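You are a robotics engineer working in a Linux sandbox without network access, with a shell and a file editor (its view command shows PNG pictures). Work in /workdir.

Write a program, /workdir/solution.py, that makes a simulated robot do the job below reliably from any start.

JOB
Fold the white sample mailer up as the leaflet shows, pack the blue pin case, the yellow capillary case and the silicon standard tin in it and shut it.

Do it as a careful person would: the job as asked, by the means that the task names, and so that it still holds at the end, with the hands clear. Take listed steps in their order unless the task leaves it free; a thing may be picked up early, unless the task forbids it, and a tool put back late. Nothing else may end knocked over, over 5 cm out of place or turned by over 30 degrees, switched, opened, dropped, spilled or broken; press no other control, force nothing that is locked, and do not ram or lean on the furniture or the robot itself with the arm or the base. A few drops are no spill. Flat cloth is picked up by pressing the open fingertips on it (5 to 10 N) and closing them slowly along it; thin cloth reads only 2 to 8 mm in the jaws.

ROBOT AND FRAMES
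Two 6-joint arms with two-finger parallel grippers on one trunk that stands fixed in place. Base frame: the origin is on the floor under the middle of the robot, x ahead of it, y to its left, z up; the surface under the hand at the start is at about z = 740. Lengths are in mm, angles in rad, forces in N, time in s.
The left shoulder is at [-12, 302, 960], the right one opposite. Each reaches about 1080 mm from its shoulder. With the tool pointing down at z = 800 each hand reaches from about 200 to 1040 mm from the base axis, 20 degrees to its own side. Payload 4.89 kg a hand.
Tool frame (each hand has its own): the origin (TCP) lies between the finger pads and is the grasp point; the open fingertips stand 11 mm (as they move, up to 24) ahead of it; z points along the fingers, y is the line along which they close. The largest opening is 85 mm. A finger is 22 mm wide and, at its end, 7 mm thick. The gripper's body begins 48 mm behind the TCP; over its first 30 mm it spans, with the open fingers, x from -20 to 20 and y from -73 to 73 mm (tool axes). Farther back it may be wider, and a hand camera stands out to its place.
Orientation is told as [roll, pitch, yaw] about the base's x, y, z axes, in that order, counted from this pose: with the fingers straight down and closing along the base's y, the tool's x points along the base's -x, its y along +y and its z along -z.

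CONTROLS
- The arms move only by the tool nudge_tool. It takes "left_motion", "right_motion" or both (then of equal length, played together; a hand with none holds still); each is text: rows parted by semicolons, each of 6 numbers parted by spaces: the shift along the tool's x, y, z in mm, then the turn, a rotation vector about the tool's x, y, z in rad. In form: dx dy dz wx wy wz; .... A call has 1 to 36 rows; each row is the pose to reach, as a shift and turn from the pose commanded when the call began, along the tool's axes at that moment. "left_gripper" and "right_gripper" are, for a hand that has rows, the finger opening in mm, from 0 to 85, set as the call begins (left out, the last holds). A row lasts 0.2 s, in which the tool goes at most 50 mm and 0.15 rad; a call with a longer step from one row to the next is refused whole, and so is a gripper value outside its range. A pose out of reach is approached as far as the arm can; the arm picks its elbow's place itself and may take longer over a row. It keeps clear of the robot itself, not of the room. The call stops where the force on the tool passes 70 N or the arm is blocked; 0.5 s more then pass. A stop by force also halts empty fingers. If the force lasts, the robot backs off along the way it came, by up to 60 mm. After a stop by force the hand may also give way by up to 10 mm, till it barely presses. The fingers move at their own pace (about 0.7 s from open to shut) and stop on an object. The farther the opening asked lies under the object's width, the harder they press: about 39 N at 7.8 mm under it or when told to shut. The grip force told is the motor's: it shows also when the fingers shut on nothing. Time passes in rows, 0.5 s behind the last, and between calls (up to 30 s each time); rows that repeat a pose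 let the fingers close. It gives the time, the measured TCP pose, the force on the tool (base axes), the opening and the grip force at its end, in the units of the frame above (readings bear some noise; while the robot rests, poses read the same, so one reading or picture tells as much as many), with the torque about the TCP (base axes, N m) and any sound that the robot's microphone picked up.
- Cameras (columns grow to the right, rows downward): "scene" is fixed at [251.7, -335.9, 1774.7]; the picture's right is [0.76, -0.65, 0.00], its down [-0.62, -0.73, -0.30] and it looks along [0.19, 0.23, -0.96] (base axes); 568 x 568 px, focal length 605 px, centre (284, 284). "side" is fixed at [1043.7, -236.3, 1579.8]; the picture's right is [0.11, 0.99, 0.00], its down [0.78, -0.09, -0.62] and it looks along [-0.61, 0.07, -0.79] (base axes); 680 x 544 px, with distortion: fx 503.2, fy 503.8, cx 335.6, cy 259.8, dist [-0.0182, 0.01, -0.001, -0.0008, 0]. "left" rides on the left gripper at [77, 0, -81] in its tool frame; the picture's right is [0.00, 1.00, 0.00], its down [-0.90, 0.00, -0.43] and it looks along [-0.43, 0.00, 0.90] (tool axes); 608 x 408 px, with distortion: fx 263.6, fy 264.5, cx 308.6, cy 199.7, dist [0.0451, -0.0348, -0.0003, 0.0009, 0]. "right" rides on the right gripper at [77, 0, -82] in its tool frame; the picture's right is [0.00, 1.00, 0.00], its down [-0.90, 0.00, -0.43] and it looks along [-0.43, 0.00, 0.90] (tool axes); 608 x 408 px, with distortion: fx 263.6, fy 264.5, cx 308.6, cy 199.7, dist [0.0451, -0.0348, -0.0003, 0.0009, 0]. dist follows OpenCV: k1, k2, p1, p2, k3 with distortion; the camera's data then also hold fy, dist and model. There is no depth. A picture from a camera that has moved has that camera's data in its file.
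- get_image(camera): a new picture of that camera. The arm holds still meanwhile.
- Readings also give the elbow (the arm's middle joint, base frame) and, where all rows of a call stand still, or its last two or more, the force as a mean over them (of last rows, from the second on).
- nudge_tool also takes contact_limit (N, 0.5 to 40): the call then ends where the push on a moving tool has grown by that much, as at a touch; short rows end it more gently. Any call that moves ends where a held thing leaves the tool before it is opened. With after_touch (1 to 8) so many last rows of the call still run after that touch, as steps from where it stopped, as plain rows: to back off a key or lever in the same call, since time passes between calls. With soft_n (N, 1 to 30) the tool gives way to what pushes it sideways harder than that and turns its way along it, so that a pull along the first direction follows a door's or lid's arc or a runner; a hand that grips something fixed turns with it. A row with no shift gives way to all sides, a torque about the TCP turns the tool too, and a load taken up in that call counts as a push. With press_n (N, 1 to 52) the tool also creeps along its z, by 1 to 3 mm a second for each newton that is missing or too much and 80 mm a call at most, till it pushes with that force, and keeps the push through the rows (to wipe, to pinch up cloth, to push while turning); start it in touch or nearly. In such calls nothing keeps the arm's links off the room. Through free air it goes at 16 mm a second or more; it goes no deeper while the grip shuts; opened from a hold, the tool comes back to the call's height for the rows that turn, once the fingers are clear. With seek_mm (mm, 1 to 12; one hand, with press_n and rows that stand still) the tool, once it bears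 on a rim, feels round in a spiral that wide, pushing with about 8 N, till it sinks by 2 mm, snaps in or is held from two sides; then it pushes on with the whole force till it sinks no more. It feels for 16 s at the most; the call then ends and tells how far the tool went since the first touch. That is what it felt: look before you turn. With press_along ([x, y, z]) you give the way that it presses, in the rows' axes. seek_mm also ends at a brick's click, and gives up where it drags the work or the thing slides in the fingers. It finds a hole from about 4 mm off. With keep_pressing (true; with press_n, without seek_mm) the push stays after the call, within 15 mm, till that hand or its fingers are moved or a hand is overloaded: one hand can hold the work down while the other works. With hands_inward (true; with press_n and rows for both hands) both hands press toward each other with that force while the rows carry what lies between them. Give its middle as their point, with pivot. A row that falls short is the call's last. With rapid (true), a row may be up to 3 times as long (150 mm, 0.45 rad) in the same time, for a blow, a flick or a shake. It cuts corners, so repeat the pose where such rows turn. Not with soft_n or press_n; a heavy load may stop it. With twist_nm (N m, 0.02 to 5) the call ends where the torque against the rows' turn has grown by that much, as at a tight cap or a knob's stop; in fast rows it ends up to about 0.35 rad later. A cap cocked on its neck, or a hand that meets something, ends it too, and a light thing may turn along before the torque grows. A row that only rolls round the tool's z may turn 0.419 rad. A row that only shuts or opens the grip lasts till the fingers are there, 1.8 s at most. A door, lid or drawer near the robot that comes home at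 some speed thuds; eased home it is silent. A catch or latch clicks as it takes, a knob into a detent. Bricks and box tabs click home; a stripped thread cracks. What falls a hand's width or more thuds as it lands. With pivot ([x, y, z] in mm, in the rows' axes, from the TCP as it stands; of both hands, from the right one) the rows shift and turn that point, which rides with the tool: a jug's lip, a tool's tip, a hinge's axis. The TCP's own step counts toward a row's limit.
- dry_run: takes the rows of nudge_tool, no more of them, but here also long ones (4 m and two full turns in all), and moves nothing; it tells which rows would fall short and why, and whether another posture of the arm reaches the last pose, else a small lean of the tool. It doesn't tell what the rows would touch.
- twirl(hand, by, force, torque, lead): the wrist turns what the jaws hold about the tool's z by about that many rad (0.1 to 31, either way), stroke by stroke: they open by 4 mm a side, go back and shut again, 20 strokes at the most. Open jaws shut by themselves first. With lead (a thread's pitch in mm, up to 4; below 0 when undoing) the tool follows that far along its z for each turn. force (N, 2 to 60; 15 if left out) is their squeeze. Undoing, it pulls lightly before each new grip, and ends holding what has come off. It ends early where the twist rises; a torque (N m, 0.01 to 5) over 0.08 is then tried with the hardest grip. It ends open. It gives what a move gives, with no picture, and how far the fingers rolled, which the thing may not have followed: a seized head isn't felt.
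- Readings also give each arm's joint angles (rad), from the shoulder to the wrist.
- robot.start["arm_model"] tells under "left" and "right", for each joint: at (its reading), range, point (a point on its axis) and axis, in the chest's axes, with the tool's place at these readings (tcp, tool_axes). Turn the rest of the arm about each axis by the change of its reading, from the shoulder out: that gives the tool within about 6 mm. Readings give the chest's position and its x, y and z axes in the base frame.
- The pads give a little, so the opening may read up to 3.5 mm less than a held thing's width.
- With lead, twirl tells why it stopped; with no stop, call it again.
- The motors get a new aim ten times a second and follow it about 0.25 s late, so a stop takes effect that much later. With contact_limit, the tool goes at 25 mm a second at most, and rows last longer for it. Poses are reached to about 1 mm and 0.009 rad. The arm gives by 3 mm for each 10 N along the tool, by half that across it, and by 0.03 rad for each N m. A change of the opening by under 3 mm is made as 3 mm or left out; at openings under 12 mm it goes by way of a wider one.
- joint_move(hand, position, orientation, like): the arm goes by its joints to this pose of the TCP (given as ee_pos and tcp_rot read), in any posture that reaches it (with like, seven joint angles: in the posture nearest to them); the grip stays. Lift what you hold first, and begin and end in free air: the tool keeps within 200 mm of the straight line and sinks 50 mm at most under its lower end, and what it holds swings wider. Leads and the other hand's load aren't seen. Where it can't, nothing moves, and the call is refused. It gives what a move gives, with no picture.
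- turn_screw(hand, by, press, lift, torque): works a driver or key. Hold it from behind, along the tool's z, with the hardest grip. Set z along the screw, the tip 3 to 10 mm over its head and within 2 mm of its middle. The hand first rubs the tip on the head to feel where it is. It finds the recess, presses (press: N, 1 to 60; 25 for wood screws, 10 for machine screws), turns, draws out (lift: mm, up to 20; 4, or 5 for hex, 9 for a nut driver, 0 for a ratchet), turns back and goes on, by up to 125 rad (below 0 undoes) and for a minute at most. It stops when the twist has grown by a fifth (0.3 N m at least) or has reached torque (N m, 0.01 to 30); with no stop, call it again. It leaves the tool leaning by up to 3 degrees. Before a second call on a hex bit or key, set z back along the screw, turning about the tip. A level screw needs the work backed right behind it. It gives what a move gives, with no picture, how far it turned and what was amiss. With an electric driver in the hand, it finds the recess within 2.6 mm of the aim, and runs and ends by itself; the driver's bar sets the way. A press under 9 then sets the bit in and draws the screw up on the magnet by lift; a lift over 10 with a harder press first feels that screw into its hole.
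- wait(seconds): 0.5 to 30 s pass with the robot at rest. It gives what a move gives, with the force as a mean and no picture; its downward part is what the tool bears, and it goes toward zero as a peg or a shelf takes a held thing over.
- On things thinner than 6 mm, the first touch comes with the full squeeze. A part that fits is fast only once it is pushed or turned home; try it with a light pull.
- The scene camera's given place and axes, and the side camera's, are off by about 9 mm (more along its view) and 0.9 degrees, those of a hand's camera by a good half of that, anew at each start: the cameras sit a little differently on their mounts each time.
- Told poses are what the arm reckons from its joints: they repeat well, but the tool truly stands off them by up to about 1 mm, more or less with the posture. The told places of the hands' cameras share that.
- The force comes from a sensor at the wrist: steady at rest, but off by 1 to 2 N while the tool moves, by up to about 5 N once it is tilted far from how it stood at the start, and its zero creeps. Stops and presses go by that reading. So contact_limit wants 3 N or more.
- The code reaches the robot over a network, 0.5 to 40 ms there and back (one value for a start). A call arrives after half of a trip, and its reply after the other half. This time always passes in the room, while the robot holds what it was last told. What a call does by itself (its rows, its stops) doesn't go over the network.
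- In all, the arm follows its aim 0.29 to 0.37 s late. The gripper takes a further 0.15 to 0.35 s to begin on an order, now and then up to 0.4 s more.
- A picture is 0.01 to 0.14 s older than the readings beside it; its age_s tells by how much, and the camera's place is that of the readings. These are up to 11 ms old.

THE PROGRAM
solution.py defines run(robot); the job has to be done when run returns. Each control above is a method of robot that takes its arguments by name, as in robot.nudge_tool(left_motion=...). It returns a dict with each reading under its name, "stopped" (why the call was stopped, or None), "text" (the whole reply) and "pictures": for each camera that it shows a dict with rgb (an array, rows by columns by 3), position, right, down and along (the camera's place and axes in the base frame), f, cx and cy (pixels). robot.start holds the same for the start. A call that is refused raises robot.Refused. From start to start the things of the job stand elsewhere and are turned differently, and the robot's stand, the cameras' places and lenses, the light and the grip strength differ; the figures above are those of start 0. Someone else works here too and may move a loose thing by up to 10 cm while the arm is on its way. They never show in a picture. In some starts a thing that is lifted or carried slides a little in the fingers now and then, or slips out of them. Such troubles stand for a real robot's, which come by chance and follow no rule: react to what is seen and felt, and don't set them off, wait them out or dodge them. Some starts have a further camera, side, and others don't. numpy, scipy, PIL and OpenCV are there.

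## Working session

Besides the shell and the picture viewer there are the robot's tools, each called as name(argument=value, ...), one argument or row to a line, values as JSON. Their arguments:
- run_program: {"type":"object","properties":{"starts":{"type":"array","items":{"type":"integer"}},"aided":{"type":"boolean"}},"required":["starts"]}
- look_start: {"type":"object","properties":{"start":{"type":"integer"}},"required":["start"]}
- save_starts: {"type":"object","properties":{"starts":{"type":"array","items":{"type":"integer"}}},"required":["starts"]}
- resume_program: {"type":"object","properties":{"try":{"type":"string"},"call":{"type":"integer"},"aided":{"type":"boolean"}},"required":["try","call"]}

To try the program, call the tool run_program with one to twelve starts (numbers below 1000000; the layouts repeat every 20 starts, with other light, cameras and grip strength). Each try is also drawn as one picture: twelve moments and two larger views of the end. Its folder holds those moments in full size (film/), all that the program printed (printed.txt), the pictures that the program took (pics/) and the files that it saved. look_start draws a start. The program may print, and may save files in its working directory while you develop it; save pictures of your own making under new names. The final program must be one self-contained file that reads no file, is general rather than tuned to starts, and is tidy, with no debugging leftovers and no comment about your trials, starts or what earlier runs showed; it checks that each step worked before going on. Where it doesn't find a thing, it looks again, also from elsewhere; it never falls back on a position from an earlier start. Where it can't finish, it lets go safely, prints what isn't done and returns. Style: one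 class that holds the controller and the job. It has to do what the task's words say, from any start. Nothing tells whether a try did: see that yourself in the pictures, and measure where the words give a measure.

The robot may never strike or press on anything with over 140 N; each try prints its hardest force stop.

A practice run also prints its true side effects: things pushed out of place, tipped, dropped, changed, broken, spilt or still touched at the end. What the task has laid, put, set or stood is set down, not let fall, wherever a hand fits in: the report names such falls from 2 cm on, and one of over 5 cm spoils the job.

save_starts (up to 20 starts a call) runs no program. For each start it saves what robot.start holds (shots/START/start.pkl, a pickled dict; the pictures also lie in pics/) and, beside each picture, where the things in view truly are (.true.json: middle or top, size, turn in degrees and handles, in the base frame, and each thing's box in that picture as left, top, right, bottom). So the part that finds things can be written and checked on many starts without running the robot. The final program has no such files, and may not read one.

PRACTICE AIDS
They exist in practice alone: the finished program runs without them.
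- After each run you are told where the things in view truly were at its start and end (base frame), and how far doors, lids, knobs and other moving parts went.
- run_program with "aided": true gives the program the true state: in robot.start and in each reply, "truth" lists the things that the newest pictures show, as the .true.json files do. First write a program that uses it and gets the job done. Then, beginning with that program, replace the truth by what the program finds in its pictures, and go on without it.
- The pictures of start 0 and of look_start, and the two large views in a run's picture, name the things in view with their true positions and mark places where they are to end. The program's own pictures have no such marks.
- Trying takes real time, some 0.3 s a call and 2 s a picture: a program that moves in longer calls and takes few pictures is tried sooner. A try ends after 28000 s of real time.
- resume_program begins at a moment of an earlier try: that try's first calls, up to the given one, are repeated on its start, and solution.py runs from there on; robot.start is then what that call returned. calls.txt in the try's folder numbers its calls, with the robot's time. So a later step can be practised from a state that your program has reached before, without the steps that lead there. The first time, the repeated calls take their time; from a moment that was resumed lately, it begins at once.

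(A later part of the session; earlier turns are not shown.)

```bash
cd /workdir; cat src/c_job.py | head -520
```

```text
# ---------------------------------------------------------------- the fingertips' paths: point, tool axes, point of the tool

def front_wall_path(side, angles):
    crease = np.array([-51.5, side * 40, CARD / 2])
    for angle in angles:
        lean = np.interp(angle, [25, 70, 146], [0, 20, 28])
        axes = tool(0, -lean)
        if angle + lean < 90:
            point = swing(crease, (-1, 0, 0), UP, 68, angle)[0] + 13 * axes[:, 2]
        else:
            point = swing(crease, (-1, 0, 0), UP, 55, angle)[0]
        yield point, axes, tip() + [-11, 0, 0]


def back_wall_path(side, angles):
    """The fingertip swings the back wall over by the lid's wing, and ends on the wall itself."""
    for angle in angles:
        axes = tool(side * np.interp(angle, [30, 60], [19, 0]), np.interp(angle, [65, 100, 120, 146], [22, 15, 25, 15]),
                    side * np.interp(angle, [10, 55, 120, 135], [0, 25, 25, 10]))
        crease = np.array([51.5, side * np.interp(angle, [30, 60, 120, 126, 136], [104, 98, 98, 65, 30]), CARD / 2])
        radius = np.interp(angle, [4, 25, 60, 95, 120, 126, 136], [144, 134, 128, 124, 116, 106, 57])
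        yield swing(crease, (1, 0, 0), UP, radius, angle)[0], axes, tip() + [11, 0, 0]


def ear_path(side, end, angles):
    """end is -1 for the front wall's ear and 1 for the back wall's."""
    rise, inward = turn((0, end, 0), 5) @ UP, turn((0, end, 0), -85) @ UP
    crease = np.array([end * 51.5, side * 84.7, CARD / 2]) + 14 * rise
    for angle in angles:
        if end > 0:
            axes = tool(side * np.interp(angle, [45, 120], [-90, 0]), np.interp(angle, [-30, 0, 25, 50, 90, 160], [18, 12, -4, -16, -14, -18]),
                        side * np.interp(angle, [50, 90, 130, 160], [37, 27, 15, 8]))
            radius = np.interp(angle, [30, 90], [40, 33])
        else:
            axes = tool(0, np.interp(angle, [0, 60, 120], [-15, -10, 5]), side * np.interp(angle, [0, 60], [0, 12]))
            radius = np.interp(angle, [40, 80, 130, 168], [35, 31, 31, 35])
        point, onward = swing(crease, (0, side, 0), inward, radius, angle)
        yield point, axes, foremost(axes, onward)


def wing_path(side, angles):
    """The path allows for the lid, which gives way as its wing is pushed."""
    for angle in angles:
        crease, along, inward = lid_frame(np.interp(angle, [0, 30, 60, 90, 120, 165], [-10, -3, -5, -14, -26, -38]))
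        axes = tool(0, np.interp(angle, [0, 45, 90, 165], [15, 10, 5, 0]), side * np.interp(angle, [0, 45, 90, 130, 165], [15, 25, 28, 12, 0]))
        point, onward = swing(crease + 48 * along + [0, side * 77, 0], (0, side, 0), inward, 46, angle)
        yield point, axes, foremost(axes, onward)


class MailerPacker:
    """Moves the hands, keeps track of the mailer and takes the job's steps in their order."""

    def __init__(self, robot):
        self.robot = robot
        self.now = dict(robot.start)
        self.aim = {side: self.measured(side) for side in HAND}
        self.mounts = {side: np.zeros(7) for side in HAND}
        self.state = {**dict(zip(POSE, WORKING_PLACE)), **dict.fromkeys(NAMES[1:], 0.0)}
        self.loose = set()
        self.room_at = None
        self.place = None
        self.carried = None

    # ---- moving the hands

    @property
    def origin(self):
        return np.array([self.state['x'], self.state['y'], TABLE])

    @property
    def axes(self):
        return turn(UP, self.state['heading'])

    def reading(self, side, name):
        return np.array(self.now[f'{HAND[side]}_{name}'], float)

    def measured(self, side):
        return self.reading(side, 'ee_pos'), Rotation.from_euler('xyz', self.reading(side, 'tcp_rot')).as_matrix() @ DOWN

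    def at(self, point, axes, offset=tip()):
        """The TCP pose that puts a point of the tool on a point of the mailer's frame."""
        return self.origin + self.axes @ (np.asarray(point, float) - axes @ offset), self.axes @ axes

    def where(self, side, offset):
        """Where a point of the tool is in the mailer's frame."""
        place, axes = self.measured(side)
        return (place + axes @ offset - self.origin) @ self.axes

    def shifted(self, side, by):
        place, axes = self.aim[side]
        return place + self.axes @ np.asarray(by, float), axes

    def settle(self, *sides):
        self.aim.update({side: self.measured(side) for side in sides})

    def drive(self, paths, opening=None, step=40.0, **options):
        """Takes each hand through its poses. Returns whether a touch, if one was asked for, ended the move."""
        rows = {side: between(self.aim[side], poses, step) for side, poses in paths.items()}
        count = max(map(len, rows.values()))
        rows = {side: poses + poses[-1:] * (count - len(poses)) for side, poses in rows.items()}
        for first in range(0, count, 36):
            call = {f'{HAND[side]}_gripper': float(opening) for side in rows if opening is not None}
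            call.update({f'{HAND[side]}_motion': motion_text(self.aim[side], poses[first:first + 36]) for side, poses in rows.items()})
            self.now.update(self.robot.nudge_tool(**call, **options))
            self.aim.update({side: poses[first:first + 36][-1] for side, poses in rows.items()})
            stopped = self.now['stopped']
            if stopped or 'press_n' in options:
                self.settle(*rows)
            if stopped and 'left the tool' in stopped and not self.carried:
                passed = first + int(re.search(r'row (\d+)|$', stopped)[1] or 1) - 1
                return self.drive({side: poses[passed:] for side, poses in rows.items()}, opening, step, **options)
            if stopped and 'as was asked' not in stopped:
                raise Trouble(stopped)
            if stopped:
                return True
        return False

    def move(self, side, poses, opening=None, step=40.0, **options):
        return self.drive({side: poses}, opening, step, **options)

    def travel(self, side, poses, opening=None, step=40.0):
        """A move that ends at rest in free air."""
        self.move(side, poses + poses[-1:], opening, step)
        self.settle(side)
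        if np.linalg.norm(self.aim[side][0] - poses[-1][0]) > 15:
            raise Trouble(f'the {HAND[side]} hand did not get to its place')

    def follow(self, side, path):
        self.move(side, [self.at(*pose) for pose in path], step=25)

    def push(self, side, poses, direction, newtons, **options):
        along = self.axes @ unit(direction) @ self.aim[side][1]
        self.move(side, poses, press_n=newtons, press_along=along.tolist(), **options)

    def grip(self, side, opening):
        """Sets the fingers, and returns the opening at which they stop."""
        self.move(side, [self.aim[side]] * 4, opening)
        return self.reading(side, 'grip_width')

    def wait(self, seconds):
        self.now.update(self.robot.wait(seconds=seconds))

    def park(self, *sides, x=-30, y=230):
        """Takes hands high up on their own sides, from where their cameras see the mailer."""
        paths = {}
        for side in sides:
            (place, axes), end = self.aim[side], self.origin + [x, side * y, 314]
            if np.linalg.norm(place - end) > 15:
                paths[side] = [(np.array([*(0.8 * place + 0.2 * end)[:2], max(place[2], TABLE + 220)]), axes), (end, DOWN), (end, DOWN)]
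        if paths:
            self.drive(paths, 15)
            self.settle(*paths)

    def let_go(self, side):
        if self.reading(side, 'grip_width') < 20:
            self.grip(side, 36)
        self.move(side, [self.shifted(side, height * UP) for height in (20, 150)])
        self.settle(side)

    def put_back(self):
        """Returns what a hand carries to the place from which it took it."""
        (side, (place, axes)), self.carried = self.carried, None
        if self.reading(side, 'grasp_force') > 5:
            self.travel(side, [self.shifted(side, 80 * UP), (place + 150 * UP, axes), (place + 20 * UP, axes)], step=25)
            self.move(side, [(place - 4 * UP, axes)], step=3, contact_limit=3.5)
            self.grip(side, self.reading(side, 'grip_width') + 12)

    def withdraw(self):
        """Draws both hands back from the work."""
        self.settle(*HAND)
        if self.carried:
            self.put_back()
        for side in HAND:
            place, axes = self.aim[side]
            if place[2] < TABLE + 280:
                if 1 < self.reading(side, 'grip_width') < 20:
                    self.grip(side, 30)
                back = place - 50 * axes[:, 2]
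                self.move(side, [(back, axes), (np.array([*back[:2], max(back[2], TABLE + 200)]), axes)], step=20, contact_limit=25)
                self.settle(side)

    # ---- looking

    def look(self, side):
        """A view from a hand's camera, without the parts that the other wrist and the two black grippers hide."""
        view = make_view(self.robot.get_image(camera=HAND[side])['pictures'][HAND[side]], side)
        view.camera = mounted(view, self.mounts[side])
        place, axes = self.measured(-side)
        spine = place - np.outer(np.arange(0, 331, 15), axes[:, 2])
        grippers = covered(view, spine[:9], 70)
        grippers[int(view.lens[1, 2]) + 10:] = True
        view.shown[covered(view, spine[8:], 55) | grippers & view.dark] = 0
        return view

    def outlooks(self):
        """The views of both hands, from one pair of places after another."""
        for x, y in ((-30, 230), (50, 330), (-70, 380), (30, 150)):
            self.park(*HAND, x=x, y=y)
            yield [self.look(side) for side in HAND]

    def survey(self):
        """Finds the flat blank, calibrates the cameras on it and notes where the table is bare."""
        for views in self.outlooks():
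            state = search(mailer_marks, self.state, views, 240, 8, np.arange(-90, 91, 3.0), 1)[0]
            mounts = {side: np.zeros(7) for side in HAND}
            state = fit(mailer_marks, state, POSE, views, (12, 8, 5, 3), mounts)
            if agreement(mailer_marks, state, views) < 0.55:
                continue
            self.state, self.mounts = state, mounts
            self.park(*HAND)
            for side in HAND:
                for x, y, z, yaw, back in ((20, 130, 250, -90, 0), (60, 70, 240, 0, 20), (0, 0, 270, 80, 0), (-60, 90, 200, -20, -15)):
                    axes = tool(side * yaw, back)
                    self.travel(side, [(self.origin + self.axes @ [60, 0, 0] + [x, side * y, z] - axes @ tip(), axes)], 85)
                    views.append(self.look(side))
                self.park(side)
            self.state = fit(mailer_marks, state, POSE, views, (12, 8, 5, 3, 2), self.mounts)
            if min(agreement(mailer_marks, self.state, [view]) for view in views) > 0.55:
                self.room_at = bare_table(self.state, views)
                return
        raise Failure('the flat mailer was not found')

    def observe(self):
        """Takes the hands out of the way and measures the mailer, wherever it now is."""
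        for views in self.outlooks():
            trials = [measure_mailer(self.state, views, self.loose)]
            if agreement(mailer_marks, trials[0], views) < 0.58:
                trials += [measure_mailer(trial, views, self.loose)
                           for trial in search(mailer_marks, self.state, views, 132, 6, np.arange(-45, 46, 3.0), 3)]
            best = max(trials, key=lambda trial: merit(mailer_marks, trial, views))
            if agreement(mailer_marks, best, views) > 0.48:
                self.state = best
                self.park(*HAND)
                return
        raise Failure('the mailer was not found again')

    def glance(self, side):
        """Checks with one hand's camera that the mailer is still where it was, and corrects its place."""
        views = [self.look(side)]
        state = measure_mailer(self.state, views, ())
        if agreement(mailer_marks, state, views) < 0.38:
            raise Trouble('the mailer is not where it was')
        self.state = state

    # ---- holding the mailer and raising its flaps

    def press_down(self, side, offset, level, newtons):
        """A leaning tool is pressed partly along itself, so that it does not drag the card sideways as it gives."""
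        self.push(side, [self.aim[side]] * 7, self.aim[side][1][:, 2] @ self.axes - UP, newtons, keep_pressing=True)
        if self.reading(side, 'ft_force')[2] < newtons / 2 or abs(self.where(side, offset)[2] - level) > 7:
            raise Trouble(f'the {HAND[side]} hand does not bear on the mailer')

    def hold(self, side, x, y, axes, opening=85):
        """Presses the card on the table with the open fingertips."""
        self.travel(side, [self.at((x, y, 170), axes, tip(opening))], opening)
        self.glance(side)
        self.travel(side, [self.at((x, y, z), axes, tip(opening)) for z in (170, CARD + 11)])
        self.press_down(side, tip(opening), CARD + 2, 40)

    def hold_wall(self, side):
        """Takes a finished side wall between the fingers and presses it on the table."""
        axes = tool(0, -5)
        self.travel(side, [self.at((-5, side * 84.5, 150), axes, tip(30))], 36)
        self.glance(side)
        self.travel(side, [self.at((-5, side * 84.5, z), axes, tip(30)) for z in (140, 80, 40, 12)])
        if not 6.5 < self.grip(side, 6) < 14:
            raise Trouble('the side wall is not between the fingers')
        self.push(side, [self.aim[side]] * 5, -UP, 25, keep_pressing=True)

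    def hold_ridge(self, side):
        """Presses on top of a finished side wall, leaning away from the lid's wings."""
        axes, offset = tool(side * -90, 0, side * 28), tip(58) + [-5, 0, 0]
        self.travel(side, [self.at((-12, side * 125, 170), axes, offset)], 58)
        self.glance(side)
        self.travel(side, [self.at((-12, side * 88.5, z), axes, offset) for z in (100, 76)])
        self.press_down(side, offset, 68, 28)

    def meet_edge(self, side, edge, axes, corner, facing, newtons):
        """Sets a shut fingertip on the table beside a point of a flap's edge, and presses it against that edge."""
        start = edge - 5 * facing
        self.travel(side, [self.at((*start[:2], z), axes, corner) for z in (60, 5)], 0)
        if not (self.move(side, [self.at((*start[:2], -6), axes, corner)], step=2, contact_limit=4)
                and self.move(side, [self.shifted(side, 14 * facing)], step=1, contact_limit=3)):
            raise Trouble("the fingertip missed the flap's edge")
        for share in (0.5, 1):
            self.push(side, [self.aim[side]] * 6, facing, share * newtons)

    def carry_edge(self, side, crease, flat, radius, stages, newtons, facing=None):
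        """Carries a flap's edge along its arc by friction, pressing in a direction or else toward the crease."""
        for low, high, rows in stages:
            arc = [swing(crease, flat, UP, radius, angle)[0] for angle in np.linspace(low, high, rows + 1)]
            way = unit(2 * crease - arc[0] - arc[-1] if facing is None else facing)
            self.push(side, [self.shifted(side, point - arc[0]) for point in arc[1:]], way, newtons)
            if self.reading(side, 'ft_force') @ self.axes @ way > -2:
                raise Trouble("the flap's edge slipped off the fingertip")

    def raise_by_side(self, side, crease, flat, radius, axes, facing, newtons, last):
        """Lifts a flap that lies flat, with a fingertip pressed against its side edge."""
        flat, facing = np.array(flat, float), np.array(facing, float)
        corner = foremost(axes, facing) + foremost(axes, -flat) - tip()
        self.meet_edge(side, crease + radius * flat, axes, corner, facing, newtons)
        stages = ((0, 12, 10), (12, 30, 12), (30, 55, 14), (55, last, 16), (last, 0.55 * last, 10))
        self.carry_edge(side, crease, flat, radius, stages, newtons, facing)
        self.travel(side, [self.shifted(side, -20 * facing)], step=5)

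    # ---- the long walls

    def hold_for_front_wall(self):
        """Holds the base with the hand that is worse placed for the front wall, and returns the other one."""
        heading = self.state['heading']
        side = 1 if (heading > 0) == (abs(heading) < 38) else -1
        self.park(side, y=330)
        self.hold(-side, 28, side * 10, tool(0, 30))
        self.travel(side, [self.at((-135, side * 50, 130), tool())], 0)
        self.glance(side)
        return side

    def raise_front_wall(self):
        """Lifts the flat wall with a fingertip pressed against its far edge."""
        side = self.hold_for_front_wall()
        crease, flat = np.array([-51.5, side * 40, CARD / 2]), np.array([-1.0, 0, 0])
        self.meet_edge(side, crease + 68 * flat, tool(), foremost(tool(), -flat), -flat, 17)
        self.carry_edge(side, crease, flat, 68, ((0, 10, 8), (10, 26, 9), (26, 46, 8), (46, 66, 7)), 17)
        self.travel(side, [self.shifted(side, 12 * UP + away * flat) for away in (0, 55)])
        self.park(side)
        self.let_go(-side)

    def fold_front_wall(self):
        side = self.hold_for_front_wall()
        path = list(front_wall_path(side, np.linspace(21, 146, 18)))
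        self.travel(side, [self.at(path[0][0] + [-12, 0, z], *path[0][1:]) for z in (40, 0)])
        self.follow(side, path)
        self.wait(8)
        self.follow(side, front_wall_path(side, np.linspace(130, 65, 6)))
        self.park(side)
        self.let_go(-side)

    def raise_back_wall(self):
        """Lifts the flat wall by the side edge of the tuck, through the lid."""
        side = 1 if self.state['heading'] > 25 else -1
        axes = tool(side * -90)
        self.hold(-side, -10, -side * 18, tool(0, -12))
        self.travel(side, [self.at((235, side * 110, 150), axes)], 0)
        self.glance(side)
        self.raise_by_side(side, np.array([51.5, side * 72, CARD / 2]), (1, 0, 0), 180, axes, (0, -side, 0), 8.5, 100)
        self.travel(side, [self.shifted(side, (40, side * 90, 20))])
        self.let_go(-side)

    def fold_back_wall(self):
        side = 1 if self.state['heading'] > 25 else -1
        path = list(back_wall_path(side, np.linspace(min(28, self.state['back'] - 8), 146, 25)))
        self.travel(side, [self.at(path[0][0] + shift, *path[0][1:]) for shift in ([35, side * 20, 70], [25, 0, 0])], 0)
        self.hold(-side, 0, -side * 195, tool(side * 60), 60)
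        self.glance(side)
        self.follow(side, path)
        self.wait(8)
        self.follow(side, back_wall_path(side, np.linspace(140, 70, 12)))
        self.travel(side, [self.shifted(side, (0, side * 90, 30))])
        self.let_go(-side)

    # ---- the place where both hands reach all of the mailer

    def choose_place(self):
        """The pose nearest to the best one to which the mailer can slide over bare table, with room round it."""
        here = np.array([self.state[name] for name in POSE])
        bar, behind = dots(rectangle(120, 486), 12)[0], dots(rectangle(130, 200), 12)[0] + [120, 0, 0]

        def room(points, pose):
            return self.room_at((points @ turn(UP, pose[2]).T)[:, :2] + pose[:2]).min()

        def cost(pose):
            on_the_way = min(room(bar, here + (pose - here) * share) for share in np.linspace(0.2, 1, 9))
            return (np.linalg.norm((pose - WORKING_PLACE) / [40, 40, 6]) + max(0, 4 - on_the_way)
                    + max(0, 9 - room(bar, pose)) / 3 + max(0, 15 - room(behind, pose)) / 5)
        return min(np.array(list(product(range(400, 471, 10), range(-70, 71, 10), range(-8, 9, 4))), float), key=cost)

    def in_place(self):
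        return self.place is None or (np.abs([self.state[name] for name in POSE] - self.place) < [25, 30, 9]).all()

    def slide(self):
        """Pinches the front wall and slides the mailer to its place."""
        side, wall = 1 if self.state['y'] + self.place[1] > 0 else -1, self.state['front']
        axes, point = tool(side * -90, wall - 90), swing(np.array([-52.75, side * 32, CARD / 2]), (-1, 0, 0), UP, 38, wall)[0]
        self.travel(side, [self.at(point + [-10, 0, 130], axes)], 36)
        self.glance(side)
        self.travel(side, [self.at(point - back * axes[:, 2], axes) for back in (70, 0)], step=20)
        self.grip(side, 0)
        here, poses = np.array([self.state[name] for name in POSE]), []
        for pose in np.linspace(here, self.place, 16):
            self.state.update(zip(POSE, pose))
            poses.append(self.at(point, axes))
        self.move(side, poses, step=12)
        self.let_go(side)
        self.observe()

    # ---- the ears and the side walls

    def fold_ears(self, side):
        self.hold(-side, -4, -side * 75, tool(0, -8))
        for end, name in ((1, f'{HAND[side]} back ear'), (-1, f'{HAND[side]} front ear')):
            if self.state[name] >= LEAST_EAR:
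                continue
            self.glance(side)
            path = list(ear_path(side, end, np.linspace(-30, 160 if end > 0 else 165, 16)))
            above = ([45, side * 25, 160], [20, side * 10, 50]) if end > 0 else ([-15, side * 10, 130], [-10, side * 5, 40])
            self.travel(side, [self.at(path[0][0] + shift, *path[0][1:]) for shift in (*above, 0)], 0)
            self.follow(side, path[1:])
            self.wait(2)
            self.follow(side, path[-3:6:-2])
            self.travel(side, [self.shifted(side, (-10 * (end > 0), side * 15, 30)), self.shifted(side, (-30 * (end > 0), side * 40, 110)),
                               self.at((-50, side * 150, 150), tool())])
            self.state[name] = 83
        self.let_go(-side)

    def set_long_walls(self):
        """Pushes the long walls upright again, since the work on their ears has drawn them outward."""
        self.hold(-1, -4, -75, tool(0, -8))
        self.glance(1)
        axes = tool(0, -10, 10)
        way = ((-100, 130), (-90, 55), (-70, 55), (-50.5, 55), (-50.5, 55), (-70, 55), (-85, 55), (-90, 130))
        self.travel(1, [self.at((x, 65, z), axes, foremost(axes, (1, 0, 0))) for x, z in way], 0)
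        axes = tool(0, 0, 12)
        way = ((-20, 175, 170), (120, 175, 170), (120, 122, 125), (85, 122, 125), (47, 122, 125), (47, 122, 125), (85, 122, 125), (100, 175, 160))
        self.travel(1, [self.at(point, axes, foremost(axes, (-1, 0, 0))) for point in way])
        self.let_go(-1)

    def raise_side_wall(self, side):
        self.hold(-side, -8, 0, tool(0, -8))
        self.travel(side, [self.at((-60, side * 215, 150), tool())], 0)
        self.glance(side)
        self.raise_by_side(side, np.array([-46, side * 88, CARD / 2]), (0, side, 0), 122, tool(), (1, 0, 0), 7, 78)
        self.travel(side, [self.shifted(side, (-5, side * 30, 40))])
        self.let_go(-side)

    def fold_side_wall(self, side):
        """Rolls a raised side wall's liner over the ears and presses the liner's tab into its slot."""
        if self.state[f'{HAND[-side]} wall'] > 80:
            self.hold_wall(-side)
        else:
            self.hold(-side, -8, -side * 75, tool(0, -8))
        self.glance(side)
        self.crease_ridge(side)
        self.roll_liner(side)
        self.press_ridge(side)
        self.let_go(-side)
        self.state.update({f'{HAND[side]} ridge': 94, f'{HAND[side]} liner': 85.5})

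    def crease_ridge(self, side):
        """Pushes the side wall upright and bends it over the top of the ears, so that it folds there first."""
        way = [(88 + radius * np.cos(angle), radius * np.sin(angle), 20)
               for radius, angle in zip((130, 115, 98, 90, 88), np.radians((12, 35, 50, 62, 74)))]
        way += [(98, 87, 20), (90, 87, 16), (80, 85, 10), (73, 78, 4), (71, 70, 0), (71, 63, 0), (71, 59, 0)]
        poses = [self.at((0, side * y, z), tool(0, 0, side * lean)) for y, z, lean in way]
        self.travel(side, [self.at((0, side * 238, z), tool(0, 0, side * 20)) for z in (130, 31)], 0)
        self.move(side, poses[:6], step=14)
        self.move(side, poses[6:], step=5)
        self.move(side, poses[-2:2:-1], step=10)
        self.travel(side, [self.shifted(side, (0, side * 10, 40))])

    def roll_liner(self, side):
        """The inner finger folds the liner down and draws it against the ears, while the outer one backs the wall."""
        def pad(y, z, opening=34, lean=0):
            return self.at((0, side * y, z), tool(0, 0, side * lean), tip(opening) + [0, -side * opening / 2, 0])
        axes, lead = tool(0, 0, side * 15), tip(45) + [0, -side * 29.5, 0]
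        self.travel(side, [self.at((0, side * 155, z), axes, lead) for z in (125, 75)], 45)
        way = ((150, 75), (125, 82), (100, 85), (78, 81), (62, 73), (56, 64))
        self.move(side, [self.at((0, side * y, z), axes, lead) for y, z in way], step=8)
        self.move(side, [pad(62, 48, 37, 8)] * 3, 37, step=5)
        self.move(side, [pad(58, 34), pad(57, 16)], 34, step=5)
        self.move(side, [pad(y, z) for y, z in ((66, 17), (74, 19), (81, 21), (87, 21), (87, 21), (87, 12))], step=2)
        self.move(side, [pad(80, 12), pad(72, 14)], step=2)
        self.travel(side, [pad(70, 95)])

    def press_ridge(self, side):
        self.travel(side, [self.at((0, side * 84, z), tool()) for z in (95, 92, 89, 86, 82)], 0)
        self.move(side, [self.at((0, side * 84, 64), tool())], step=3)
        self.travel(side, [self.at((0, side * 84, z), tool()) for z in (75, 140)])

    def fix(self, angles):
        """Notes the angles of creases that are now locked in place."""
        self.state.update(angles)
        self.loose -= set(angles)

    # ---- packing

    def open_lid(self):
        """Bends the lid back, out of the hands' way."""
        self.hold_ridge(-1)
        self.glance(1)
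        poses = []
        for angle in np.linspace(8, -54, 12):
            crease, along, inward = lid_frame(angle)
            poses.append(self.at(crease + 146 * along + [0, 42, 0] + inward * CARD / 2, tool(), tip() + [-11, 0, 0]))
        self.travel(1, [self.at((-20, 70, 215), tool()), poses[0]], 0)
        self.move(1, poses, step=15)
        self.move(1, poses[-2:3:-1], step=15)
        self.travel(1, [self.shifted(1, (-10, 0, 50))])
        self.let_go(-1)

    def find(self, item):
        for views in self.outlooks():
            found = find_item(item, views)
            if found:
                self.park(*HAND)
                return found
        raise Trouble(f'the {item.name} was not found')

    def pick_up(self, side, item, found, berth):
        """Comes down on an item in stages, looking each time, feels for what it lies on and lifts it to suit its berth."""
        yaw, opening = side * berth.yaw, item.width + 20
        for height in (110, 30, 30, 30):
            turned = 0 if item.round else (found['heading'] - self.state['heading'] - yaw + 90) % 180 - 90
            axes = turn(UP, self.state['heading'] + turned) @ tool(yaw, berth.lean)
            grasp = (np.array([found['x'], found['y'], found['top'] - berth.depth]) - axes @ tip(item.width)
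                     + berth.ahead * unit(axes[:, 0] * [1, 1, 0]))
            if np.linalg.norm(grasp + 30 * UP - self.aim[side][0]) < 5:
                break
            self.travel(side, [(np.array([*grasp[:2], max(grasp[2] + height, self.aim[side][0][2] - 80)]), axes), (grasp + height * UP, axes)], opening)
```

```bash
cd /workdir; sed -n 520,700p src/c_job.py; cat dev/wrap.py; cat dev/build.py
```

```text
            self.travel(side, [(np.array([*grasp[:2], max(grasp[2] + height, self.aim[side][0][2] - 80)]), axes), (grasp + height * UP, axes)], opening)
            found = find_item(item, [self.look(side)], found)
            if not found:
                raise Trouble(f'the {item.name} is not where it was')
        self.move(side, [(grasp - 35 * UP, axes)], step=3, contact_limit=4)
        grasp[2] = self.aim[side][0][2] + THICK - berth.depth + tip(item.width)[2] - tip(opening)[2]
        self.move(side, [(grasp, axes)], step=5)
        if abs(self.grip(side, item.width - 5) - item.width) > 4:
            self.grip(side, opening)
            raise Trouble(f'the {item.name} is not between the fingers')
        self.carried = side, (grasp, axes)
        self.travel(side, [(grasp + height * UP, axes) for height in (10, 130)], step=25)

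    def pack(self, item, berth):
        found = self.find(item)
        side = 1 if found['y'] > self.state['y'] else -1
        self.pick_up(side, item, found, berth)
        axes, offset = tool(side * berth.yaw, berth.lean), tip(item.width)
        point = np.array(berth.middle) + (THICK - berth.depth) * UP + berth.ahead * unit(axes[:, 0] * [1, 1, 0])
        self.travel(side, [self.at((-40, side * 200, 130), axes, offset)], step=30)
        self.glance(-side)
        self.travel(side, [self.at(point + shift, axes, offset) for shift in ([-15, 0, 110], [-10, 0, 90], [0, 0, 70], [0, 0, 18])], step=20)
        if self.reading(side, 'grasp_force') < 5:
            raise Trouble(f'the {item.name} has slipped from the fingers')
        self.move(side, [self.at(point - 4 * UP, axes, offset)], step=3, contact_limit=3.5)
        self.carried = None
        self.grip(side, item.width + 6)
        self.travel(side, [self.at(point + height * UP, axes, offset) for height in (12, 24, 70)], step=20)
        if item.round:
            self.push_aside(side, berth)
        self.travel(side, [self.shifted(side, (-20, 0, 70))])

    def push_aside(self, side, berth):
        """Pushes the tin toward the left wall, where open fingers would not fit, to make room for the blue case."""
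        axes, (x, y, _) = tool(0, berth.lean), berth.middle
        self.travel(side, [self.at((x, y - 42, z), axes) for z in (70, 65, 60, 55, 7)], 0)
        self.move(side, [self.at((x, 12, 7), axes)], step=8)
        self.travel(side, [self.at((x, 4, z), axes) for z in (9, 70)])

    def is_packed(self, item):
        """Looks into the box: the item has to lie there clear of the ways of the lid's wings and tuck."""
        for side in HAND:
            self.travel(side, [self.at((20, side * 10, 170), tool())], 15)
            found = find_item(item, [self.look(side)])
            self.park(side)
            if found:
                rim = dots(item.outline)[0] @ turn(UP, found['heading']).T + [found['x'], found['y'], 0]
                return within(rectangle(94, 146), (rim - self.origin) @ self.axes - [5, 0, 0]).all()
        return False

    # ---- shutting

    def fold_wing(self, side):
        self.hold_ridge(-side)
        self.glance(side)
        path = list(wing_path(side, np.linspace(0, 156, 12)))
        self.travel(side, [self.at(path[0][0] + shift, *path[0][1:]) for shift in ([20, side * 70, 90], [35, side * 45, 10], [35, 0, 0])], 0)
        self.follow(side, path)
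        self.wait(2)
        self.follow(side, path[-2:4:-1])
        self.travel(side, [self.shifted(side, (0, side * 40, 60))])
        self.let_go(-side)

    def fold_tuck(self):
        """Takes the tuck loosely between the fingers and turns it over."""
        def fork(lid, tuck, radius=29):
            return self.at(on_tuck(lid, tuck, radius) + [0, -15, 0], tool(90, -lid - tuck))
        self.hold_ridge(1)
        self.glance(-1)
        lid, tuck = self.state['lid'], self.state['tuck']
        self.travel(-1, [self.at((60, -120, 270), tool(45)), fork(lid, tuck, 95), fork(lid, tuck)], 64)
        self.grip(-1, 3.5)
        self.move(-1, [fork(*stage) for stage in ((-25, 20), (-32, 45), (-40, 70), (-47, 100)) if stage[1] > tuck], step=12)
        self.wait(2)
        self.move(-1, [fork(-35, 80), fork(-20, 62)], step=12)
        self.grip(-1, 50)
        self.travel(-1, [fork(-20, 62, 85), self.at((0, -120, 270), tool(45))])
        self.let_go(1)

    def shut_lid(self):
        """The front finger curls the tuck in behind the front wall, then the rear one presses the lid home."""
        def curl(lid, tuck, lean):
            point = on_tuck(lid, tuck, 42) - CARD / 2 * lid_frame(lid + tuck)[2]
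            return self.at(point + [0, -15, 0], tool(90, lean), tip(50) + [0, 25, 0])

        def press(lid, lean):
            crease, along, inward = lid_frame(lid)
            return self.at(crease + 58 * along - CARD / 2 * inward + [0, -15, 0], tool(90, lean), tip(50) - [0, 25, 0])
        self.hold_ridge(1)
        self.glance(-1)
        lid, tuck = self.state['lid'], self.state['tuck']
        place, axes = curl(lid - 6, tuck - 12, 0)
        self.travel(-1, [self.at((20, -15, 265), tool(90)), (np.array([*place[:2], TABLE + 275]), axes), (place, axes)], 50)
        stages = ((-10, 68, 0), (5, 76, 0), (20, 86, 0), (30, 96, 0), (40, 107, -4), (48, 114, -11), (53, 115, -16), (58, 113, -20))
        self.move(-1, [curl(*stage) for stage in stages if stage[0] > min(lid, 45)], step=6)
        self.move(-1, [press(*stage) for stage in ((64, -12), (70, 0), (80, 8), (91, 15))], step=5, contact_limit=16)
        self.travel(-1, [self.shifted(-1, 60 * UP)])
        self.let_go(1)
        self.state['tuck'] = 89

    # ---- the job

    def achieve(self, act, done, creases):
        """Acts and looks at the outcome, a few times if need be. creases has the angles that the act should leave."""
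        for _ in range(6):
            try:
                if not self.in_place():
                    self.slide()
                act()
                self.state.update(creases)
            except Trouble as trouble:
                print(f'Trying again: {trouble}.')
                self.withdraw()
            self.observe()
            if done():
                return
        raise Failure('it did not work in six attempts')

    def fold(self, act, creases, least, usual):
        """Works on creases till they all rest at the least angle or beyond."""
        def done():
            return all(self.state[name] / least >= 1 for name in creases)
        self.loose |= set(creases)
        if not done():
            self.achieve(act, done, dict.fromkeys(creases, usual))

    def fold_long_walls(self):
        self.fold(self.raise_front_wall, ['front'], 20, 33)
        self.fold(self.fold_front_wall, ['front'], 68, 83)
        self.fold(self.raise_back_wall, ['back'], 20, 36)
        self.fold(self.fold_back_wall, ['back'], 68, 83)
        self.place = self.choose_place()

    def fold_all_ears(self):
        for side in (-1, 1):
            self.fold(partial(self.fold_ears, side), [f'{HAND[side]} back ear', f'{HAND[side]} front ear'], LEAST_EAR, 83)
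        self.fold(self.set_long_walls, ['front', 'back'], 81, 85)

    def fold_side_walls(self):
        for side in (-1, 1):
            name = HAND[side]
            self.fold(partial(self.raise_side_wall, side), [f'{name} wall'], 20, 30)
            self.fold(partial(self.fold_side_wall, side), [f'{name} wall'], 84, 90)
            self.fix({f'{name} wall': 90, f'{name} ridge': 94, f'{name} liner': 85.5, f'{name} back ear': 90, f'{name} front ear': 90})

    def pack_items(self):
        self.fold(self.open_lid, ['lid'], -12, -22)
        for item, berth in BERTHS:
            self.achieve(partial(self.pack, item, berth), partial(self.is_packed, item), {})

    def fold_lid_flaps(self):
        for side in HAND:
            self.fold(partial(self.fold_wing, side), [f'{HAND[side]} wing'], 84, 97)
        self.fold(self.fold_tuck, ['tuck'], 40, 54)

    def shut(self):
        self.fold(self.shut_lid, ['lid'], 86, 90)

    def run(self):
        steps = [('find the mailer', self.survey), ('fold the long walls up', self.fold_long_walls),
                 ('fold the ears in', self.fold_all_ears), ('lock the side walls', self.fold_side_walls),
                 ('pack the tin and the two cases', self.pack_items), ("fold the lid's wings and tuck", self.fold_lid_flaps),
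                 ('shut the lid', self.shut)]
        for index, (_, step) in enumerate(steps):
            try:
                step()
            except (Failure, Trouble, self.robot.Refused) as reason:
                print(f'Not done ({reason}): ' + '; '.join(what for what, _ in steps[index:]) + '.')
                with suppress(Trouble, self.robot.Refused):
                    self.withdraw()
                    self.park(*HAND)
                return
        print('The mailer is folded, packed and shut.')


def run(robot):
    MailerPacker(robot).run()


# ================================================================ dev only
import pickle, zlib, base64, time, traceback, builtins
np.set_printoptions(suppress=True, precision=1, linewidth=200)


def print(*a):
    with open('log.txt', 'a') as f: f.write(' '.join(map(str, a)) + '\n')


ABBR = {n: ''.join(w[0] for w in n.split()[:-1]) + n.split()[-1][:3].title() for n in NAMES[1:]}
TRUE = {'front': 'front wall', 'back': 'back wall', 'lid': 'lid', 'tuck': 'tuck flap'}
for _s in HAND.values():
    TRUE.update({f'{_s} {a}': f'{_s} {b}' for a, b in (('back ear', 'back ear'), ('front ear', 'front ear'), ('wing', 'lid wing'), ('wall', 'outer wall'), ('ridge', 'wall top'), ('liner', 'inner wall'))})


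class Ear:
    def __init__(self, robot, calls): self.r = robot; self.start = robot.start; self.Refused = robot.Refused; self.calls = calls; self.T = {}; self.clock = robot.start.get('clock', 0)
    def __getattr__(self, name):
        def call(**k):
            reply = getattr(self.r, name)(**k); self.calls += 1; self.clock = reply.get('clock', self.clock)
            for t in reply.get('truth') or []: self.T[t['name'].replace('white sample mailer', 'M')] = dict(t, when=self.calls)
            odd = [l for l in reply.get('text', '').split('\n') if l.strip() and not l.startswith(('left_', 'right_', 'chest', 'clock', 'stops so far')) and 'joints allow' not in l and 'as was asked' not in l]
            if odd and name != 'get_image': print('     > c%d' % self.calls, ' | '.join(odd)[:200])
            return reply
        return call


class Dev(MailerPacker):
    def __init__(self, robot, resume=None, watch=()):
        if resume and 'left_ee_pos' not in robot.start: robot.start.update(pickle.loads(zlib.decompress(base64.b64decode(resume)))['now'])
        super().__init__(Ear(robot, 0)); self.finished = set(); self.watch = watch; self.resumed = bool(resume); self.stack = []
        if resume:
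            d = pickle.loads(zlib.decompress(base64.b64decode(resume)))
            self.robot.calls = d['calls']; self.state, self.mounts, self.loose, self.place, self.finished, room = (d[k] for k in ('state', 'mounts', 'loose', 'place', 'finished', 'room'))
            self.room = room
            self.room_at = lambda P: room[tuple(np.moveaxis(np.clip(np.round((P - [100, -600]) / 4).astype(int), 0, np.array(room.shape) - 1), -1, 0))].astype(float)

    def tag(self): return 'c%d t%.0f' % (self.robot.calls, self.robot.clock)

    def checkpoint(self):
        pickle.dump(dict(now={k: v for k, v in self.now.items() if k.startswith(('left_', 'right_'))}, calls=self.robot.calls, state=self.state, mounts=self.mounts, loose=self.loose, place=self.place, finished=self.finished, room=self.room), open('ck%03d.pkl' % self.robot.calls, 'wb'))

    def truth(self, back=2):
        T = {k: v for k, v in self.robot.T.items() if v['when'] > self.robot.calls - back}
        t = {n: T['M ' + TRUE[n]]['now'] for n in TRUE if 'now' in T.get('M ' + TRUE[n], {})}
        if 'M' in T: t.update(x=T['M']['centre'][0], y=T['M']['centre'][1], heading=(T['M']['yaw'] + 270) % 360 - 180)
        return t

    def report(self, what, views):
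        s, t = self.state, self.truth()
        show = lambda n, tol: ('%.0f' % s[n]) + ('(%.0f)' % t[n] if n in t and abs(t[n] - s[n]) > tol else '')
        print('  %s %s a%.2f' % (what, self.tag(), agreement(mailer_marks, s, views)), *[show(n, 1.5) for n in POSE],
              *['%s=%s' % (ABBR[n], show(n, 3)) for n in NAMES[1:] if n in self.creases or what == 'OBS' and n in t and abs(s[n] - t[n]) > 9])

    def look(self, side):
        view = super().look(side); self.last = getattr(self, 'last', [None])[-1:] + [view]
        pickle.dump(dict(state=self.state, mounts=self.mounts, loose=self.loose, side=side, other=self.measured(-side), truth=self.truth(1),
                         things={k: v for k, v in self.robot.T.items() if v['when'] == self.robot.calls}), open('v%03d.pkl' % self.robot.calls, 'wb'))
        return view

    def survey(self):
        if self.resumed: return
        super().survey(); self.creases = ()
        self.room = np.clip(self.room_at(np.array([100., -600]) + 4 * np.moveaxis(np.mgrid[:180, :300], 0, -1)), 0, 100).astype(np.uint8)
        self.report('OBS', self.last[-1:]); print('  mounts', *[np.round(m, 1) for m in self.mounts.values()])

    def observe(self):
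        self.creases = self.loose
        try: super().observe()
        finally: self.report('OBS', self.last)

    def glance(self, side):
        self.creases = ()
        try: super().glance(side)
        finally: self.report('gl' + HAND[side][0], self.last[-1:])

    def choose_place(self):
        if self.place is not None: return self.place
        p = super().choose_place(); print('  place', p); return p

    def key(self, act): return act.__name__ if not isinstance(act, partial) else '%s %s' % (act.func.__name__, getattr(act.args[0], 'name', act.args[0]))

    def fold(self, act, *a):
        if self.key(act) not in self.finished: super().fold(act, *a)

    def achieve(self, act, done, creases):
        key = self.key(act)
        if key in self.finished: return
        if key in getattr(self, 'stop', ()): raise SystemExit
        def logged():
            print('== %s %s' % (key, self.tag())); self.checkpoint(); act()
        super().achieve(logged, done, creases); self.finished.add(key)

    def slide(self):
        print('== slide', self.tag()); self.checkpoint(); super().slide()

    def drive(self, paths, opening=None, step=40.0, **options):
        import sys
        f, names = sys._getframe(1), []
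        while f and len(names) < 5: names.append(f.f_code.co_name); f = f.f_back
        try: return super().drive(paths, opening, step, **options)
        finally:
            side = next(iter(paths)); F = self.reading(side, 'ft_force') @ self.axes
            who = next((n for n in names if n not in ('move', 'travel', 'follow', 'push', 'grip', 'drive')), '')
            if who in self.watch or 'press_n' in options and who in ('press_down', 'meet_edge', 'hold_wall') or 'contact_limit' in options and who != 'meet_edge' or np.linalg.norm(F) > 12 and 'press_n' not in options:
                t = ''
                if who in self.watch:
                    self.robot.get_image(camera='scene'); t = ' '.join('%s=%.0f' % (ABBR.get(k, k), v) for k, v in self.truth(1).items() if k in POSE or abs(v) > 3)
                print('     %s %s c%d F' % (who, HAND[side][0], self.robot.calls), np.round(F), 'tip', np.round(self.where(side, tip(float(self.reading(side, 'grip_width'))))), 'w%.0f' % self.reading(side, 'grip_width'), t)


_find_item = find_item
def find_item(item, views, *a):
    f = _find_item(item, views, *a); t = JOB.robot.T.get(item.name)
    print('  item', item.name[:6], JOB.tag(), f and np.round([f['x'], f['y'], f['top'], f['heading']], 1), f and 'a%.2f' % max(agreement(partial(item_marks, item), f, [v]) for v in views), t and (t['centre'], t['yaw'], t['tilt']))
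    return f


def run(robot):
    global JOB
    JOB = Dev(robot, RESUME.get(round(float(robot.start['clock']), 1)) if RESUME else None, WATCH); JOB.stop = STOP
    try: JOB.run()
    except SystemExit: pass
    except Exception: print(traceback.format_exc())
    print('END', JOB.tag())
"""build.py final | dev [ck=RUN:CALL] [watch=a,b] [stop=key,key]"""
import sys,glob,zlib,base64,re
src=''.join(open('/workdir/src/'+f).read() for f in ('a_model.py','b_vision.py','c_job.py'))
if sys.argv[1]=='dev':
    o=dict(a.split('=',1) for a in sys.argv[2:]); res={}
    for ck in filter(None,o.get('ck','').split(',')):
        run,c=ck.split(':'); d=glob.glob('/workdir/runs/%s*'%run)[0]
        res=base64.b64encode(zlib.compress(open('%s/ck%03d.pkl'%(d,int(c)),'rb').read())).decode()
    w=open('/workdir/dev/wrap.py').read().replace("RESUME.get(round(float(robot.start['clock']), 1)) if RESUME else None","RESUME")
    src+=w+'\nRESUME=%r\nWATCH=%r\nSTOP=%r\n'%(res or None,o.get('watch','').split(',') if o.get('watch') else [],o.get('stop','').split(','))+(open(o['extra']).read() if 'extra' in o else '')
open('/workdir/solution.py','w').write(src); compile(src,'solution.py','exec'); print('built',len(src.split('\n')))
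```

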